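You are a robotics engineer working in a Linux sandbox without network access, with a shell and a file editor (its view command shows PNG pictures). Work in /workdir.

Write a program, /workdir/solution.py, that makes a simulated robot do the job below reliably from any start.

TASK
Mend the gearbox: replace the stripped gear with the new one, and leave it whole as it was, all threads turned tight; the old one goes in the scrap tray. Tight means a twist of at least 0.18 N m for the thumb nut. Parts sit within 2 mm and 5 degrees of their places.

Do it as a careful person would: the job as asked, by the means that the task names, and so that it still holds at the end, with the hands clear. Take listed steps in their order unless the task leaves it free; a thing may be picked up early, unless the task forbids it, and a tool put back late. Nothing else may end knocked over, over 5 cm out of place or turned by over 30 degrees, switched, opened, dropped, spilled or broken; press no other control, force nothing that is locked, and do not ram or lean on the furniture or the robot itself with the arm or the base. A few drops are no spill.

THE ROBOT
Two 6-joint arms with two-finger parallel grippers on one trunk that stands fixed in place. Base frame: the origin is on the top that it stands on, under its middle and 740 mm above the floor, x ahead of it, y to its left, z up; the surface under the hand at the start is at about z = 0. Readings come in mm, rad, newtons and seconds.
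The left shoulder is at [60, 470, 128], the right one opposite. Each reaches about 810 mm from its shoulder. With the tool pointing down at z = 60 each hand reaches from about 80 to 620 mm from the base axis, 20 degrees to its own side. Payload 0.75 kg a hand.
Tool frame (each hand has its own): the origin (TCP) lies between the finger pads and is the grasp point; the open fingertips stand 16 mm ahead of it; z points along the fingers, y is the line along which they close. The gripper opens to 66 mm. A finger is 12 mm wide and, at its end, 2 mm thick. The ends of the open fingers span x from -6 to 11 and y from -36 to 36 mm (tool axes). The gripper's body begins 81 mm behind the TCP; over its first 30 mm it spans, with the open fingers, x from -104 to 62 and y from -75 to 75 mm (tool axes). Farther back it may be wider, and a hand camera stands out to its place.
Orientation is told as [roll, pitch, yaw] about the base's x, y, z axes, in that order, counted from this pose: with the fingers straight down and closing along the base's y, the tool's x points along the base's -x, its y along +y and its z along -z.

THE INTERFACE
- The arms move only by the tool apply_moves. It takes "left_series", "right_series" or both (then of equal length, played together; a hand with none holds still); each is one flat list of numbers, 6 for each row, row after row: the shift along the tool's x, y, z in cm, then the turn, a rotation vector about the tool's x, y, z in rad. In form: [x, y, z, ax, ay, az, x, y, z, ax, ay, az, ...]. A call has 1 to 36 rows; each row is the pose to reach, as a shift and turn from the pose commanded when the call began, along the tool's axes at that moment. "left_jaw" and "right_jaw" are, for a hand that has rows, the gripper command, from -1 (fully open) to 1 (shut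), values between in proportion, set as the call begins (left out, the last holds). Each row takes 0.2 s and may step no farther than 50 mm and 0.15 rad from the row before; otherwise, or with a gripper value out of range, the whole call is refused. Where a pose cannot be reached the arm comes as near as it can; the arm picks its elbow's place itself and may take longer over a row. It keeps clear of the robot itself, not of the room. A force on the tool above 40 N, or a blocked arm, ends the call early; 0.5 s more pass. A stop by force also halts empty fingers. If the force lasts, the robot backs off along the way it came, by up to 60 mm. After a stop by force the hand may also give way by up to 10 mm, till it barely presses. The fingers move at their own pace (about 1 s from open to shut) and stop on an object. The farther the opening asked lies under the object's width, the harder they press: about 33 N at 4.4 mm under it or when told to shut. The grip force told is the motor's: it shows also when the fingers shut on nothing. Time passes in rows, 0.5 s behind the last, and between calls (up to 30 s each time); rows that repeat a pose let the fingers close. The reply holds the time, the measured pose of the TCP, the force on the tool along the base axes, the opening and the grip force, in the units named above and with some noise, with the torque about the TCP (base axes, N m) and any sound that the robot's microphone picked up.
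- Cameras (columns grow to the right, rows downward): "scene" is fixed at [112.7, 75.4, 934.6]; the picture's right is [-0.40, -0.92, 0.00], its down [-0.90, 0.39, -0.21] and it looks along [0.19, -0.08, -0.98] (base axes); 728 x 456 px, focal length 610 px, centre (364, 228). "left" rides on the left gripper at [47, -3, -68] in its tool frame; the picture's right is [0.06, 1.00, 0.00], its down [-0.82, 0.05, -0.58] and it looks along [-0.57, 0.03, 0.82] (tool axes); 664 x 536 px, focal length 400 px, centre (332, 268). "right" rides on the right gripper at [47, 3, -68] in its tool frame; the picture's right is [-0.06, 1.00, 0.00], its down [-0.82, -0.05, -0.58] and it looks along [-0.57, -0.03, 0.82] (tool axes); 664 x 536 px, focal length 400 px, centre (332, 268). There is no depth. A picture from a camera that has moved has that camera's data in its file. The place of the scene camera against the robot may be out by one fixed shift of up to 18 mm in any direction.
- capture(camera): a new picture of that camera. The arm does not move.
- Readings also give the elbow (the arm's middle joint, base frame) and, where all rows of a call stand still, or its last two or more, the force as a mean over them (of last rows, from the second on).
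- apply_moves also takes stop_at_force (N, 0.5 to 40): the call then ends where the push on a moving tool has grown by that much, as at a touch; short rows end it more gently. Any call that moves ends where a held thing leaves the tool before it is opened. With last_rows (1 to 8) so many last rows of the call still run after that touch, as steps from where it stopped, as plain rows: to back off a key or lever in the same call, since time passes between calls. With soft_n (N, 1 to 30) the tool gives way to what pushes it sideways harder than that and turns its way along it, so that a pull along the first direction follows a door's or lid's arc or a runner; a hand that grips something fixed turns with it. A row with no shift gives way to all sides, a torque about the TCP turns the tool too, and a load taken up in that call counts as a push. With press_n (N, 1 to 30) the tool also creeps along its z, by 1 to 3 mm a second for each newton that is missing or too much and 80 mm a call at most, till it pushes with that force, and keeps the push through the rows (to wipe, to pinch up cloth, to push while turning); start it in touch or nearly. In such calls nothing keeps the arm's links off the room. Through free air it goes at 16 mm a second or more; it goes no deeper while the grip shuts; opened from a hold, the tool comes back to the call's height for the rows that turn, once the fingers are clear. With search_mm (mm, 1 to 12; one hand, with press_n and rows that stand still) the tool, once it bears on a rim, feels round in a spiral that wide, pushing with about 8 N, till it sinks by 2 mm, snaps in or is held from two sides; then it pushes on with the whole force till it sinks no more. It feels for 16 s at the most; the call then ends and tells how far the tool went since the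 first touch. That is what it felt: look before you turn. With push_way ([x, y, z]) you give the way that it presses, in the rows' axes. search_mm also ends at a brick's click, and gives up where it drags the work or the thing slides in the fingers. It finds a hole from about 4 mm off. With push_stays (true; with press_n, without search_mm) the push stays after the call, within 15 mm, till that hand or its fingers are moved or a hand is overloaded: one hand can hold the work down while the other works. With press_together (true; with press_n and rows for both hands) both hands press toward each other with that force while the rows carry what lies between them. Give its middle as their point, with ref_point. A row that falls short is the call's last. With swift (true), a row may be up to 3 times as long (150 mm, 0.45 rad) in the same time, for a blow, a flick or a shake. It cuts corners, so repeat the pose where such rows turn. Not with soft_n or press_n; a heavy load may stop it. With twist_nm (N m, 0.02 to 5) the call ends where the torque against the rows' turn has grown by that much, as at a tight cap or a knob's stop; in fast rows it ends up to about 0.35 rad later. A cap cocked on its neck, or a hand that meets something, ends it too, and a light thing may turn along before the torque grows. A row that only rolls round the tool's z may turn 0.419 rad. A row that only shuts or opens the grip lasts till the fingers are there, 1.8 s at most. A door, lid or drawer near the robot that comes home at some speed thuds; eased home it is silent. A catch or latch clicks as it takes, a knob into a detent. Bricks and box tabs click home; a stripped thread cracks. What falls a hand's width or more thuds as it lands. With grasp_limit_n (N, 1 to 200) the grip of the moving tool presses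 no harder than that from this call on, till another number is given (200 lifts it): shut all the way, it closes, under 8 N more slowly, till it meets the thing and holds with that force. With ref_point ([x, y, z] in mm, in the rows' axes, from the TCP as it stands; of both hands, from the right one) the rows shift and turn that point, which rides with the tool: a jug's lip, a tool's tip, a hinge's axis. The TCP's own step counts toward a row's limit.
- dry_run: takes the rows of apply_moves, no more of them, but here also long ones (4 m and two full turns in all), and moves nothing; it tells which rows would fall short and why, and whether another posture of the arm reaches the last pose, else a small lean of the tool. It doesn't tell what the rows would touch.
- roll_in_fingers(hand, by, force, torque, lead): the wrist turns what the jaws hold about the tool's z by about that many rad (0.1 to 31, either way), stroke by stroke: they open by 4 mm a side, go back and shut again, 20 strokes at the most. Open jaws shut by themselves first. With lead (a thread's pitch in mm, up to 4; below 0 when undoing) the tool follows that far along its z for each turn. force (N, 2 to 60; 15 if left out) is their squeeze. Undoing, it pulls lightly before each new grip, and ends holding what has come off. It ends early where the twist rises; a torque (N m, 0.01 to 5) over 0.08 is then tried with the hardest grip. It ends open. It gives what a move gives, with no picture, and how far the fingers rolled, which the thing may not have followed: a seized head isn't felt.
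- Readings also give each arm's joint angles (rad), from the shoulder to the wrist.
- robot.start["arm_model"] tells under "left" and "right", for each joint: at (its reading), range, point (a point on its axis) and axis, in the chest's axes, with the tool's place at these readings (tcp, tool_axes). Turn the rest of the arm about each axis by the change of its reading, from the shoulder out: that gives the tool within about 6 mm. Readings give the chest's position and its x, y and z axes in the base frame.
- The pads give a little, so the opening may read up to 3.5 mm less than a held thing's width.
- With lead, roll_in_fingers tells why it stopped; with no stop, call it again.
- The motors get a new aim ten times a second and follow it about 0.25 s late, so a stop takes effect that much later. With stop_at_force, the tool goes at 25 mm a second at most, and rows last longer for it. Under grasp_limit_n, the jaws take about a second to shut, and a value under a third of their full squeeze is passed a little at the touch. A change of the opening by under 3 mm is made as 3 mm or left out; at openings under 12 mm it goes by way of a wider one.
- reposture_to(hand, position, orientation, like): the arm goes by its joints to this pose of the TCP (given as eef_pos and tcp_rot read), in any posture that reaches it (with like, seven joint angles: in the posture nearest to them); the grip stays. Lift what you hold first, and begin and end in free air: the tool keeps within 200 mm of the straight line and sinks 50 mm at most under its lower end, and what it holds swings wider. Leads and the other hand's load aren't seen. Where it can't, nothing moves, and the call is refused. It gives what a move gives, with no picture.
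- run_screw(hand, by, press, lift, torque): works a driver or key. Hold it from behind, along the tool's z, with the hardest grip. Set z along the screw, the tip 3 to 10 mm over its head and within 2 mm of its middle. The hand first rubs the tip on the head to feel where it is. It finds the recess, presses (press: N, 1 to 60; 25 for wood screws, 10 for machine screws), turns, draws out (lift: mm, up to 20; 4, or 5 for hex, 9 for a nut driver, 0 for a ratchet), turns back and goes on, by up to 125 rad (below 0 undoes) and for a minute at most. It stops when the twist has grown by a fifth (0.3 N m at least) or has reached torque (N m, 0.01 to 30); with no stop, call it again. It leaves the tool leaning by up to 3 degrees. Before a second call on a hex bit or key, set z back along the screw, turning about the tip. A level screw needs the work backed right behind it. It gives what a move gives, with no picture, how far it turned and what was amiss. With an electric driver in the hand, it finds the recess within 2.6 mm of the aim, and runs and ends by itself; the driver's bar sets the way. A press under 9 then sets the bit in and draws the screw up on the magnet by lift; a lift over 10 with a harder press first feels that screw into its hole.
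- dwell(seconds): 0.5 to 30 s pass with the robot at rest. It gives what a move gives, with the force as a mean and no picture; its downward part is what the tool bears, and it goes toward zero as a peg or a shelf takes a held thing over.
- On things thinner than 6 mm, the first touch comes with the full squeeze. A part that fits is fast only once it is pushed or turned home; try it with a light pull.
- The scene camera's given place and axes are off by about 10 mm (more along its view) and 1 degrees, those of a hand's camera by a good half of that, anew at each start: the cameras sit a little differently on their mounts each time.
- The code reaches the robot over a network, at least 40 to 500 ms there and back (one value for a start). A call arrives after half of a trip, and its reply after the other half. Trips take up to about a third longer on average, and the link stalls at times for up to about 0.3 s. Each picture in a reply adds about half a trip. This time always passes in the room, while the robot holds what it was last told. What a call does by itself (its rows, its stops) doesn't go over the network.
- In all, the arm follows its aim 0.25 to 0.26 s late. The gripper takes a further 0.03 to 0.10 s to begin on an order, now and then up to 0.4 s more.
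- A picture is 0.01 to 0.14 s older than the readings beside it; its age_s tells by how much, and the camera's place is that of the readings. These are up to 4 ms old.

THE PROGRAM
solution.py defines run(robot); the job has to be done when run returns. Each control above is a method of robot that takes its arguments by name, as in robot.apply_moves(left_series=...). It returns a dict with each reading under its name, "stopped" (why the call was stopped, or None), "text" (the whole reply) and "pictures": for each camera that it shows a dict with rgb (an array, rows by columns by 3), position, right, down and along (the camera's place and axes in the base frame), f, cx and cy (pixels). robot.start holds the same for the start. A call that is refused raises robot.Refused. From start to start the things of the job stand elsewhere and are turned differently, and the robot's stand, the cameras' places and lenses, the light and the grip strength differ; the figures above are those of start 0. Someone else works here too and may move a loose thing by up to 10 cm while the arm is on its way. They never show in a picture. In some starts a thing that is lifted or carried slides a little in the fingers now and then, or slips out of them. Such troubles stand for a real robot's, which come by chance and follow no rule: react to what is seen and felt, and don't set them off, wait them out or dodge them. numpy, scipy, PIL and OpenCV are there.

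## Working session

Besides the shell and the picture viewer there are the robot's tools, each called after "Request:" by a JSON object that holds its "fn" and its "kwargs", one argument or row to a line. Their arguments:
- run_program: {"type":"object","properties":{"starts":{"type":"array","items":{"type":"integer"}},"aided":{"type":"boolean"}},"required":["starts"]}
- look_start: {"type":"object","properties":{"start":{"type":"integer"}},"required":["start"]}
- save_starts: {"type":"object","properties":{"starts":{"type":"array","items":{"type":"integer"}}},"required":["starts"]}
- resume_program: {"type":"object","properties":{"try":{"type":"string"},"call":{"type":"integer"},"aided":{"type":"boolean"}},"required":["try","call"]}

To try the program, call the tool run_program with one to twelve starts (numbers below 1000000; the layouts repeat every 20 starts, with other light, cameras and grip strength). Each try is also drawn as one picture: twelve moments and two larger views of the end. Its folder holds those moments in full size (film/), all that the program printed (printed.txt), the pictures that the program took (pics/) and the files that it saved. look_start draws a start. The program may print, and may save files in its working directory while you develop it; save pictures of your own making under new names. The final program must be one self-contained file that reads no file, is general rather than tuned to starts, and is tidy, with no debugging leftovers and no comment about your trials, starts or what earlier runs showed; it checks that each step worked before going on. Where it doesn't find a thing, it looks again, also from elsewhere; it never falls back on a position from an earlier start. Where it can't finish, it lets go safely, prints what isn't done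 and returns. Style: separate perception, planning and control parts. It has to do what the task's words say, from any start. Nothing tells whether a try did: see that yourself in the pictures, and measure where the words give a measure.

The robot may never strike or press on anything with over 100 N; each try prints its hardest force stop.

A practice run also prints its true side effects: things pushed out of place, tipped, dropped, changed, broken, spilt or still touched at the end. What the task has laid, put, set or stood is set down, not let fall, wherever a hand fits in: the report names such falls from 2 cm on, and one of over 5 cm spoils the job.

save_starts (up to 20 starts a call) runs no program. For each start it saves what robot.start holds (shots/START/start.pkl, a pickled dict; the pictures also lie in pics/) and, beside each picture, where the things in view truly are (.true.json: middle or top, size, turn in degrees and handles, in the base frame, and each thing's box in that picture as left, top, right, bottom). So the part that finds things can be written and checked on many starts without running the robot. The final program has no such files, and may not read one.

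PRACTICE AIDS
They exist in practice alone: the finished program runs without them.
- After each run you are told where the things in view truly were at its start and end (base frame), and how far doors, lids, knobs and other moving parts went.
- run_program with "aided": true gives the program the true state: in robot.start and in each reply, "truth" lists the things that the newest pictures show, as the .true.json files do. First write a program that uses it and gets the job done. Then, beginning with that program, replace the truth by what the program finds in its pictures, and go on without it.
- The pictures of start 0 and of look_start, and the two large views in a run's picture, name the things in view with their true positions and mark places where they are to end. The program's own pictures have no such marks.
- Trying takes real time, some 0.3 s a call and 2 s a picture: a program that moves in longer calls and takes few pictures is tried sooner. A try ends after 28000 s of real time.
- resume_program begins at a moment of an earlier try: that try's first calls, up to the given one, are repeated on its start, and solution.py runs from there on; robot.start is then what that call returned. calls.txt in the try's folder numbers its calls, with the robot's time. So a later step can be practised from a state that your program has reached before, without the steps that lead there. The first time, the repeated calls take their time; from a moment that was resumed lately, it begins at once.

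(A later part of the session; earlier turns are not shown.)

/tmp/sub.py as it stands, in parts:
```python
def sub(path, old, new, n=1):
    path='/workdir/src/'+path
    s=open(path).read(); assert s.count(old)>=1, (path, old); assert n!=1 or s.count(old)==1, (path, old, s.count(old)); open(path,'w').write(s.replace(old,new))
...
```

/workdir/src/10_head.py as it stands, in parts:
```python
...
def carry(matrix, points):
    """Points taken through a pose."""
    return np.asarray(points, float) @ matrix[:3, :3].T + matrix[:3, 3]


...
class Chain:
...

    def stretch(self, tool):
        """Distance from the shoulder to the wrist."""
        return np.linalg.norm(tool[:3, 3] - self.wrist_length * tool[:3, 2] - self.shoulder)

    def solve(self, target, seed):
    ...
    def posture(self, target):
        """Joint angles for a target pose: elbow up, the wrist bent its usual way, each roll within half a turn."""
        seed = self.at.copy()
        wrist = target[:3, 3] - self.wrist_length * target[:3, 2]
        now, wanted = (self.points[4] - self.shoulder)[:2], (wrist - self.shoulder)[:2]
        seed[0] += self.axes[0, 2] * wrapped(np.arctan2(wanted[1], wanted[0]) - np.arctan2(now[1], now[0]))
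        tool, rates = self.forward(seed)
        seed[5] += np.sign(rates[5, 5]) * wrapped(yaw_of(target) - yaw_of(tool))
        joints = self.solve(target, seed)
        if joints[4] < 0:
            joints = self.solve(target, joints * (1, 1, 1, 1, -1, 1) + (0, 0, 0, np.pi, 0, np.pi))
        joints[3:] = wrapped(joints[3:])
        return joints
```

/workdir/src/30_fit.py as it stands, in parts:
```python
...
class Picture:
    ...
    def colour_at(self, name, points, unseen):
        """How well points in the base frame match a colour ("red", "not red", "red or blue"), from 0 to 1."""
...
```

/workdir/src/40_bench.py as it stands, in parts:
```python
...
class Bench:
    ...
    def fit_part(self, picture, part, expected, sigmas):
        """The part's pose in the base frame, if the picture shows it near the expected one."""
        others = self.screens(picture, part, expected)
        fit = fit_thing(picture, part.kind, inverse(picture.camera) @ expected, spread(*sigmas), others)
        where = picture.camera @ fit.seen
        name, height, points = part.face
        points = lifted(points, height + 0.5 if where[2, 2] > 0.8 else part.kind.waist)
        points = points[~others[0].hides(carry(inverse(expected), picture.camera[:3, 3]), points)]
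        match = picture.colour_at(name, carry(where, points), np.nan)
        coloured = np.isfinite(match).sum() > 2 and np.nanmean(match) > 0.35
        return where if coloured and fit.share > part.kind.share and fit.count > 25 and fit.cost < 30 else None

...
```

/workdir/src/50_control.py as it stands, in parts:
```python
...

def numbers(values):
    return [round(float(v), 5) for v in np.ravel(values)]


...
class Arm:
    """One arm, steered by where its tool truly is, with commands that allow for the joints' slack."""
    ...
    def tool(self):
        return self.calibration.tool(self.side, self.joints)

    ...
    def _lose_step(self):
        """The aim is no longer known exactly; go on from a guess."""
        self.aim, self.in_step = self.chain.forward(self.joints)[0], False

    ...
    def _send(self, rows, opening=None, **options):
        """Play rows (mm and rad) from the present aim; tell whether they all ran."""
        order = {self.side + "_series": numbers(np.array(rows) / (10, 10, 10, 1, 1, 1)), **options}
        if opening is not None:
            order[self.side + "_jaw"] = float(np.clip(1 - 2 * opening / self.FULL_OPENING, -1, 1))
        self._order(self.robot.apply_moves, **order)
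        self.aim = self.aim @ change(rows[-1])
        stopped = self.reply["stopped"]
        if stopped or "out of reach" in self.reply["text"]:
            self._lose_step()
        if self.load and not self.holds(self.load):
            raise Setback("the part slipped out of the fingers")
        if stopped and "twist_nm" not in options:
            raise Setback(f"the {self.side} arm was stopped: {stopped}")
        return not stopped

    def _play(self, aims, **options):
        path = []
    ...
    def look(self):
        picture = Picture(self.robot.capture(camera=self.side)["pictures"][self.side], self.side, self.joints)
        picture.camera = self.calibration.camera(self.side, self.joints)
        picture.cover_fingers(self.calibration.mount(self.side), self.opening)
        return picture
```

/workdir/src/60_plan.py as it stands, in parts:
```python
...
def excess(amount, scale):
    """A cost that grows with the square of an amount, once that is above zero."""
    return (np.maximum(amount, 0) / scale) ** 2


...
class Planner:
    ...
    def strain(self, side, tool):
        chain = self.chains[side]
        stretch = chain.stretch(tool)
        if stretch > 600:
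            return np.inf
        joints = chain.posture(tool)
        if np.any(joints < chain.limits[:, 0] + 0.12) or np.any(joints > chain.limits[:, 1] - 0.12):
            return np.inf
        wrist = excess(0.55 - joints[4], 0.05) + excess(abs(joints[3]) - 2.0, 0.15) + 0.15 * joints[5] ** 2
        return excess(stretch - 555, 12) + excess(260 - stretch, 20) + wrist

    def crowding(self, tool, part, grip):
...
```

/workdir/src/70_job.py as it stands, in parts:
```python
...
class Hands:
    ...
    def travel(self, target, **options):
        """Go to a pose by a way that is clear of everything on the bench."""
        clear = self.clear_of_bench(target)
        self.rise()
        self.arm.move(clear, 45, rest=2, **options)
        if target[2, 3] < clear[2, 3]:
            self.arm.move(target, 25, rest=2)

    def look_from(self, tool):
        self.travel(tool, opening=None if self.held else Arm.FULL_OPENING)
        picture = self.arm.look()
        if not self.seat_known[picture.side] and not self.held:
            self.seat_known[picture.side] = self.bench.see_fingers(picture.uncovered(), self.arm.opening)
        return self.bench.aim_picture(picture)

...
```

```bash
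cd /workdir; cat src/30_fit.py
```

```text
# =====================================================================
# Perception: pictures, search by colour, fitting shapes to edges
# =====================================================================

# Ranges of log(red / green), log(blue / green) and log(brightness), taken against the board.
COLOURS = {
    "green": ((-0.11, 0.09), (-0.09, 0.09), (-1.0, 0.6)),
    "grey": ((0.11, 0.33), (-0.04, 0.24), (-0.5, 9)),
    "white": ((0.11, 0.33), (-0.04, 0.24), (0.25, 9)),
    "wood": ((0.27, 0.52), (-0.33, -0.07), (0.0, 9)),
    "red": ((0.55, 9), (-0.25, 0.3), (-9, 9)),
    "blue": ((-9, 0.15), (0.28, 9), (-9, 9)),
    "brass": ((0.15, 0.7), (-9, -0.34), (-9, 9)),
}


class Picture:
    def __init__(self, data, side=None, joints=None):
        self.side, self.joints = side, joints
        self.rgb = np.asarray(data["rgb"], np.uint8)
        self.focal, self.middle = data["f"], np.array([data["cx"], data["cy"]]) - 0.5
        axes = np.array([data["right"], data["down"], data["along"]], float).T
        self.camera = pose(data["position"], Rotation.from_matrix(axes).as_matrix())
        self.tones = cv2.GaussianBlur(np.sqrt(self.rgb.astype(np.float32) / 255), (0, 0), 0.7)
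        self.open = np.ones(self.rgb.shape[:2], np.uint8)

    def pixels(self, points):
        """Pixels of points in the camera's frame."""
        return points[..., :2] / np.maximum(points[..., 2:], 1.0) * self.focal + self.middle

    def cover_fingers(self, mount, opening):
        for outline in on_both_fingers(FINGER_COVER, opening):
            corners = self.pixels(carry(inverse(mount), outline))
            cv2.fillPoly(self.open, [corners.round().astype(np.int32)], 0)
        self.open = cv2.erode(self.open, np.ones((7, 7), np.uint8))

    def uncovered(self):
        whole = copy(self)
        whole.open = np.ones_like(self.open)
        return whole

    def shows(self, points):
        """Which points, in the camera's frame, fall on an uncovered part of the picture."""
        spots = self.pixels(points).round().astype(int)
        inside = (points[:, 2] > 20) & np.all((spots > 3) & (spots < np.array(self.open.shape[::-1]) - 4), axis=1)
        inside[inside] = self.open[spots[inside, 1], spots[inside, 0]] > 0
        return inside

    @cached_property
    def tints(self):
        """Each pixel's colour against that of the green board, which takes out light and colour cast."""
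        red, green, blue = np.log(cv2.GaussianBlur(self.rgb, (0, 0), 1.0).astype(np.float32) + 4).transpose(2, 0, 1)
        tints = np.dstack([red - green, blue - green, np.maximum(np.maximum(red, green), blue)])
        board = (red < green - 0.04) & (blue < green + 0.05) & (red + blue < 2 * green - 0.14) & (green > 3.5)
        board &= self.open > 0
        usual = (-0.19, -0.1, np.median(tints[..., 2][self.open > 0]) - 0.3)
        return tints - np.float32(np.median(tints[board], axis=0) if board.sum() > 3000 else usual)

    def colour_at(self, name, points, unseen):
        """How well points in the base frame match a colour ("red", "not red", "red or blue"), from 0 to 1."""
        ahead = carry(inverse(self.camera), points.reshape(-1, 3))
        shown = self.shows(ahead)
        columns, rows = self.pixels(ahead[shown]).round().astype(int).T
        tints, match = self.tints[rows, columns], 0
        for low, high in (np.transpose(COLOURS[word]) for word in name.split() if word in COLOURS):
            inside = np.minimum(tints - low, high - tints) / (0.05, 0.05, 0.25) + 0.5
            match = np.maximum(match, np.clip(inside, 0, 1).prod(1))
        values = np.full(len(ahead), unseen, np.float32)
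        values[shown] = 1 - match if name.startswith("not") else match
        return values.reshape(points.shape[:-1])

    @cached_property
    def edge_gaps(self):
        """For each of eight directions, how far each pixel is from an edge that runs that way."""
        smooth = cv2.GaussianBlur(self.tones, (0, 0), 1.0)
        slopes = np.array([cv2.Sobel(smooth, cv2.CV_32F, *order) for order in ((1, 0), (0, 1))])
        strongest = (slopes ** 2).sum(0).argmax(-1)
        across, down = np.take_along_axis(slopes, strongest[None, ..., None], -1)[..., 0]
        edges = cv2.Canny(np.int16(1000 * across), np.int16(1000 * down), 45, 80, L2gradient=True) > 0
        way = np.arctan2(across, -down)
        return np.array([cv2.distanceTransform(np.uint8(~edges | (np.abs(np.sin(way - k * np.pi / 8)) > 0.4)),
                                               cv2.DIST_L2, 3) for k in range(8)])

    def edges_across(self, spots, ways, reach):
        """Offsets and strengths of the edges met when going across each spot's way."""
        normals = ways[:, ::-1] * (1, -1)
        offsets = np.arange(-reach - 1, reach + 1.1, 0.5)
        profile = 0
        for along in (-1.2, 0, 1.2):
            track = ((spots + along * ways)[:, None] + offsets[:, None] * normals[:, None]).astype(np.float32)
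            profile = profile + cv2.remap(self.tones, track[..., 0], track[..., 1], cv2.INTER_CUBIC,
                                          borderMode=cv2.BORDER_REPLICATE) / 3
        slope = profile[:, 2:] - profile[:, :-2]
        grey = slope.mean(2, keepdims=True)
        slope = np.sqrt(grey[..., 0] ** 2 + 4 * ((slope - grey) ** 2).sum(2))
        before, here, after = slope[:, :-2], slope[:, 1:-1], slope[:, 2:]
        peak = (here > before) & (here >= after)
        exact = offsets[2:-2] + 0.25 * (before - after) / np.minimum(before - 2 * here + after, -1e-9)
        return normals, np.where(peak, exact, 0), peak * (here ** 2 / (here ** 2 + 0.02 ** 2)) ** 2


def level_grid(xs, ys, z):
    return np.stack(np.broadcast_arrays(xs[:, None], ys[None, :], z), axis=-1).astype(float)


def search_colours(picture, colours, near, reach, turns=(0.0,), cell=3.0, count=3):
    """The level poses, within reach of near, at which a pattern of colours matches best; with their scores."""
    margin = int(max(np.linalg.norm(points, axis=1).max() for _, _, points in colours) / cell) + 1
    half = int(reach / cell)
    steps, size = cell * np.arange(-half - margin, half + margin + 1), 2 * half + 1
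    layers = [picture.colour_at(name, level_grid(near[0, 3] + steps, near[1, 3] + steps, near[2, 3] + z), 0.25)
              for name, z, _ in colours]
    yaws = yaw_of(near) + np.asarray(turns)
    scores = np.ones((len(yaws), size, size), np.float32)
    for score, yaw in zip(scores, yaws):
        for layer, (_, _, points) in zip(layers, colours):
            corners = (points @ turn(yaw * Z)[:2, :2].T / cell).round().astype(int) + margin
            score *= sum(layer[i:i + size, j:j + size] for i, j in corners) / len(corners)
    best = cv2.GaussianBlur(scores.max(0), (0, 0), 0.8) ** (1 / len(colours))
    found, apart = [], int(20 / cell)
    for _ in range(count):
        i, j = np.unravel_index(best.argmax(), best.shape)
        place = near[:3, 3] + cell * np.array([i - half, j - half, 0])
        found.append((flat_pose(*place, yaws[scores[:, i, j].argmax()]), best[i, j]))
        best[max(i - apart, 0):i + apart, max(j - apart, 0):j + apart] = 0
    return found


def likeness(pictures, part, places, axes, width):
    """How well a part matches the pictures' edges and colours at each of many poses, given by its waist."""
    def placed(points):
        return places[:, None] + (points - part.kind.waist * Z) @ axes.transpose(0, 2, 1)

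    points, ways = part.kind.wire
    outline, further = placed(points), placed(points + ways)
    inner, outer = (placed(lifted(flat, part.kind.waist)) for flat in (part.kind.face[1][::2], part.kind.around[::2]))
    total, weight = 0, 0.4
    for picture in pictures:
        back = inverse(picture.camera)
        ahead = carry(back, outline)
        shown = picture.shows(ahead.reshape(-1, 3)).reshape(ahead.shape[:2])
        spots = picture.pixels(ahead[shown])
        along = picture.pixels(carry(back, further[shown])) - spots
        way = np.round(np.arctan2(along[:, 1], along[:, 0]) * 8 / np.pi).astype(int) % 8
        columns, rows = spots.round().astype(int).T
        near = np.zeros(shown.shape)
        near[shown] = np.exp(-(picture.edge_gaps[way, rows, columns] * ahead[shown, 2] / picture.focal / width) ** 2)
        colour = picture.colour_at(part.colour, inner, 0.5).mean(1)
        colour *= 1 - 0.6 * picture.colour_at(part.colour, outer, 0.5).mean(1)
        total, weight = total + near.mean(1) * colour, weight + shown.mean(1)
    return total / weight


def search_poses(pictures, part, places, axes, random):
    """Improve the best of many guessed poses by trial and error; give those that differ, the best first."""
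    swing, tries = 1 / np.array(part.kind.size)[[1, 0, 0]], 30
    for width, kept in ((6, 400), (4, 200), (3, 100), (2, 60), (1.5, 40), (1.2, 40)):
        scores = likeness(pictures, part, places, axes, width).reshape(-1, tries)
        best = np.argsort(-scores.max(1))[:kept]
        scores, best = scores.max(1)[best], best * tries + scores.argmax(1)[best]
        winners, tries = list(zip(places[best], axes[best], scores)), min(30, 4800 // kept)
        steps = random.normal(size=(kept, tries, 6)) * width * random.random((kept, tries, 1))
        steps[:, 0] = 0
        steps = steps.reshape(-1, 6)
        places = np.repeat(places[best], tries, 0) + steps[:, :3] * (1, 1, 2)
        axes = np.repeat(axes[best], tries, 0) @ Rotation.from_rotvec(steps[:, 3:] * swing).as_matrix()
    found = []
    for place, turned, score in winners:
        if score > 0.16 and all(np.linalg.norm(place - part.kind.middle_of(other)) > 15 for other in found):
            found.append(pose(place, turned) @ pose(-part.kind.waist * Z))
    return found


def plain_underside(picture, seen, others):
    """Above zero if a gear that is taken to show its underside is plain about its bore; below, if a hub stands there."""
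    eye, points = inverse(seen)[:3, 3], lifted(rings(6.5, 8, 9.5, 11, 12.5), 0)
    points = carry(seen, points[~np.any([shape.hides(eye, points) for shape in others], axis=0)])
    columns, rows = picture.pixels(points[picture.shows(points)]).round().astype(int).T
    return 0.07 - np.std(picture.tints[rows, columns, 2]) if eye[2] < 0 and len(rows) > 20 else 0.0


@dataclass
class Fit:
    seen: np.ndarray     # the thing's pose in the camera's frame
    doubt: np.ndarray    # its covariance, along the thing's own axes
    share: float         # the share of its visible outline that lies on edges
    count: int           # how many points of the outline are visible
    cost: float          # how far it lies from what was expected (squared, in sigmas)

    @property
    def merit(self):
        return self.share - 0.002 * self.cost


def visible_edges(picture, shapes, seen):
    eye = inverse(seen)[:3, 3]
    points, ways = joined(shape.edges(eye) for shape in shapes)
    keep = picture.shows(carry(seen, points))
    points, ways = points[keep], ways[keep]
    keep = ~np.any([shape.hides(eye, points) for shape in shapes], axis=0)
    return points[keep], ways[keep]


def pixel_rates(picture, seen, points, normals):
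    """How fast each point moves along its normal in the picture as the pose changes."""
    ahead = carry(seen, points)
    pull = np.c_[normals, -(normals * ahead[:, :2]).sum(1) / ahead[:, 2]] * picture.focal / ahead[:, 2:]
    pull = pull @ seen[:3, :3]
    return np.c_[pull, np.cross(points, pull)]


def refine(picture, shapes, expected, doubt, start, widths):
    """Draw the outline onto nearby edges, looking less far in each round."""
    seen, belief, clutter = start, np.linalg.inv(doubt), 0.15
    for width in widths:
        points, ways = visible_edges(picture, shapes, seen)
        if len(points) < 12:
            return Fit(expected, doubt, 0.0, 0, 0.0)
        spots = picture.pixels(carry(seen, points))
        ways = unit(picture.pixels(carry(seen, points + 0.01 * ways)) - spots + 1e-9)
        normals, offsets, strengths = picture.edges_across(spots, ways, int(2.5 * width + 2))
        rates = pixel_rates(picture, seen, points, normals)
        gone, step = change_between(expected, seen), np.zeros(6)
        for _ in range(4):
            misses = offsets - (rates @ step)[:, None]
            votes = strengths * np.exp(-0.5 * (misses / width) ** 2)
            total = votes.sum(1) + clutter
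            weights, pulls = votes.sum(1) / total, (votes * misses).sum(1) / total
            noise = 4 * width ** 2
            information = (rates.T * weights) @ rates / noise + belief
            step += np.linalg.solve(information, rates.T @ pulls / noise - belief @ (gone + step))
        seen = seen @ change(step)
    gone = change_between(expected, seen)
    return Fit(seen, np.linalg.inv(information), weights.mean() * (1 + clutter), len(points), gone @ belief @ gone)


def fit_shapes(picture, shapes, expected, doubt):
    """Best fit of the shapes near an expected pose; where that is vague, from several beginnings."""
    points, _ = visible_edges(picture, shapes, expected)
    if len(points) < 12:
        return Fit(expected, doubt, 0.0, 0, 0.0)
    root = np.linalg.cholesky(doubt)
    rates = np.vstack([pixel_rates(picture, expected, points, np.tile(way, (len(points), 1))) for way in np.eye(2)])
    _, sizes, modes = np.linalg.svd(rates @ root / np.sqrt(len(points)), full_matrices=False)
    steps = [np.zeros(6)]
    for size, mode in zip(sizes[:3], modes[:3]):
        if size > 5:
            steps = [step + root @ mode * far for step in steps for far in (0, -1.5, 1.5)]
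    widest = np.clip(0.8 * np.linalg.norm(sizes), 3, 12)
    widths = [w for w in (12, 8, 5.5, 4, 2.5, 1.5) if w <= widest + 1]
    fits = [refine(picture, shapes, expected, doubt, expected @ change(step), widths) for step in steps]
    best = max(fits, key=lambda fit: fit.merit)
    return refine(picture, shapes, expected, doubt, best.seen, (1.5, 1, 1))


def fit_thing(picture, kind, expected, doubt, others=()):
    """Fit a thing by its plain outline and then, if it is close enough, by its teeth."""
    fit = fit_shapes(picture, kind.shapes + list(others), expected, doubt)
    if not kind.teeth or not fit.count or np.linalg.norm(fit.seen[:3, 3]) > 6 * kind.size[0] + 70:
        return fit
    doubt = doubt + spread(0, 0, 0, 0, 0, 1)
    starts = [fit.seen @ flat_pose(0, 0, 0, phase * 2 * np.pi / kind.teeth) for phase in (-0.25, 0, 0.25, 0.5)]
    fits = [refine(picture, kind.detail + list(others), expected, doubt, start, (3, 2, 1.5, 1, 1)) for start in starts]
    return max(fits, key=lambda fit: fit.merit)


# =====================================================================
# Perception: self-calibration
# =====================================================================

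class Calibration:
    """Kalman filter over what the readings get wrong, and over the gearbox's place.

    For each arm it holds the joints' offsets, a shift of its foot, the camera's seat
    on the hand, and a small wobble of the hand that fades as the arm moves on.
    """
    OFFSETS, FOOT, SEAT, WOBBLE = slice(0, 6), slice(6, 9), slice(9, 15), slice(15, 21)
    WOBBLE_SIGMAS = [0.3] * 3 + [0.002] * 3
    ARM_SIGMAS = ([0.015, 0.015, 0.015, 0.035, 0.035, 0.05] + [3.0] * 3
                  + [4.0, 4.0, 6.5] + [0.007] * 3 + WOBBLE_SIGMAS)
    GEARBOX = slice(42, 45)

    def __init__(self, chains, mounts):
        self.chains, self.mounts = chains, mounts
        self.slots = {side: slice(21 * k, 21 * k + 21) for k, side in enumerate(chains)}
        self.state = np.zeros(45)
        self.doubt = spread(*self.ARM_SIGMAS, *self.ARM_SIGMAS, 100, 100, 1)

    def tool(self, side, joints, state=None):
        """Where the tool truly is at these readings."""
        own = (self.state if state is None else state)[self.slots[side]]
        tool, _ = self.chains[side].forward(joints + own[self.OFFSETS])
        return shifted(tool, own[self.FOOT]) @ change(own[self.WOBBLE])

    def joints(self, side, tool, seed=None):
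        """The readings at which the tool truly has this pose."""
        own, chain = self.state[self.slots[side]], self.chains[side]
        target = shifted(tool @ inverse(change(own[self.WOBBLE])), -own[self.FOOT])
        true = chain.posture(target) if seed is None else chain.solve(target, seed + own[self.OFFSETS])
        return true - own[self.OFFSETS]

    def mount(self, side, state=None):
        """The camera's pose in the tool frame."""
        own = (self.state if state is None else state)[self.slots[side]]
        return self.mounts[side] @ change(own[self.SEAT])

    def camera(self, side, joints, state=None):
        return self.tool(side, joints, state) @ self.mount(side, state)

    def gearbox(self, state=None):
        x, y, yaw = (self.state if state is None else state)[self.GEARBOX]
        return flat_pose(x, y, 0, yaw)

    def put_gearbox(self, where):
        self.state[self.GEARBOX] = where[0, 3], where[1, 3], yaw_of(where)

    def gearbox_moved(self, sigma):
        self.doubt[self.GEARBOX, self.GEARBOX] += spread(sigma, sigma, sigma / 100)

    def arm_moved(self, side, distance):
        index = np.arange(45)[self.slots[side]][self.WOBBLE]
        kept = np.exp(-distance / 150)
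        self.state[index] *= kept
        self.doubt[index] *= kept
        self.doubt[:, index] *= kept
        self.doubt[index, index] += (1 - kept ** 2) * np.square(self.WOBBLE_SIGMAS)

    def _rates(self, predict, state):
        here = predict(state)
        return np.array([change_between(here, predict(state + step)) / 1e-4 for step in 1e-4 * np.eye(45)]).T

    def expect(self, predict):
        """The pose that predict(state) gives, and its covariance."""
        rates = self._rates(predict, self.state)
        return predict(self.state), rates @ self.doubt @ rates.T + spread(*[0.03] * 3, *[2e-4] * 3)

    def learn(self, predict, expected_doubt, fit):
        """Take in a fit that was made with expect(predict) as its prior."""
        state = self.state
        for _ in range(3):
            rates = self._rates(predict, state)
            doubt = rates @ self.doubt @ rates.T + spread(*[0.03] * 3, *[2e-4] * 3)
            gain = self.doubt @ rates.T @ np.linalg.inv(doubt)
            state = self.state + gain @ (change_between(predict(state), fit.seen) + rates @ (state - self.state))
        news = np.linalg.inv(fit.doubt) - np.linalg.inv(expected_doubt)
        self.state = state
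        self.doubt = self.doubt - gain @ (doubt - np.linalg.inv(np.linalg.inv(doubt) + news)) @ gain.T
        self.doubt = (self.doubt + self.doubt.T) / 2
```

```bash
cd /workdir; cat > /tmp/e.py <<'EOF'
exec(open('/workdir/dev/sub.py').read())
sub('30_fit.py','''        values = np.full(len(ahead), unseen, np.float32)
''','''        if name.endswith("glare"):
            match = np.maximum(match, self.rgb[rows, columns, :2].min(1) > 245)
        values = np.full(len(ahead), unseen, np.float32)
''')
sub('40_bench.py','match = picture.colour_at(name, carry(where, points), np.nan)','match = picture.colour_at(name + " or glare", carry(where, points), np.nan)')
sub('50_control.py','''def numbers(values):''','''class OutOfReach(Setback):
    """A move fell short."""


def numbers(values):''')
sub('50_control.py','''        stopped = self.reply["stopped"]
        if stopped or "out of reach" in self.reply["text"]:
            self._lose_step()
''','''        stopped, short = self.reply["stopped"], "out of reach" in self.reply["text"]
        if stopped or short:
            self._lose_step()
''')
sub('50_control.py','''        return not stopped

''','''        if short:
            raise OutOfReach(f"the {self.side} arm fell short of its goal")
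        return not stopped

''')
sub('70_job.py','''        self.travel(tool, opening=None if self.held else Arm.FULL_OPENING)
        picture = self.arm.look()''','''        with suppress(OutOfReach):
            self.travel(tool, opening=None if self.held else Arm.FULL_OPENING)
        picture = self.arm.look()''')
sub('10_head.py','''    def stretch(self, tool):
        """Distance from the shoulder to the wrist."""
        return np.linalg.norm(tool[:3, 3] - self.wrist_length * tool[:3, 2] - self.shoulder)
''','''    def wrist(self, tool):
        return tool[:3, 3] - self.wrist_length * tool[:3, 2]

    def stretch(self, tool):
        return np.linalg.norm(self.wrist(tool) - self.shoulder)
''')
sub('10_head.py','''        wrist = target[:3, 3] - self.wrist_length * target[:3, 2]
        now, wanted = (self.points[4] - self.shoulder)[:2], (wrist - self.shoulder)[:2]
''','''        now, wanted = (self.points[4] - self.shoulder)[:2], (self.wrist(target) - self.shoulder)[:2]
''')
sub('60_plan.py','''        return excess(stretch - 555, 12) + excess(260 - stretch, 20) + wrist
''','''        trunk = excess(80 - chain.wrist(tool)[0], 6)
        return excess(stretch - 555, 12) + excess(260 - stretch, 20) + wrist + trunk
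''')
EOF
python3 /tmp/e.py; dev/b.sh; python3 dev/t4.py runs/027_start10[0-4] 2>&1 | tail -12 | cut -c1-200
```

```text
100 3.7s lefN:L>(352,237) rigN:R>(223,-132) bar:L>(286,252) red:L>(313,372) blu:L>(136,78t) str:L>(136,0t) str:R new:L~0.22 blu:L red:L bar:L~0.15!3 lefN:L rigN:R
101 3.8s lefN:L>(250,261) rigN:R>(277,-129) bar:L>(169,159t) red:L>(307,336) blu:L>(385,186) str:L>(169,3t) str:R new:L blu:L red:L bar:L~0.15!2 lefN:L rigN:R
102 3.8s lefN:L>(229,243) rigN:R>(223,-78) bar:L>(145,159t) red:L>(235,330) blu:L>(424,129) str:L>(142,3t) str:R new:L blu:L red:L bar:L~0.15!2 lefN:L rigN:R
103 4.0s lefN:L>(346,345) rigN:R>(271,-129) bar:L>(364,282) red:L>(190,78t) blu:L>(169,150t) str:L>(169,-6t) str:R new:L~0.21 blu:L red:L bar:L~0.15!2 lefN:L rigN:R
104 4.0s lefN:L>(274,93) rigN:R>(289,-189) bar:R~0.15>(202,-156t) red:R>(289,-255) blu:R~0.15>(139,-72t) str:L~0.15>(169,0t) str:R new:L~0.06 blu:R~0.15 red:R bar:R~0.15!3>!2 lefN:L rigN:R
```

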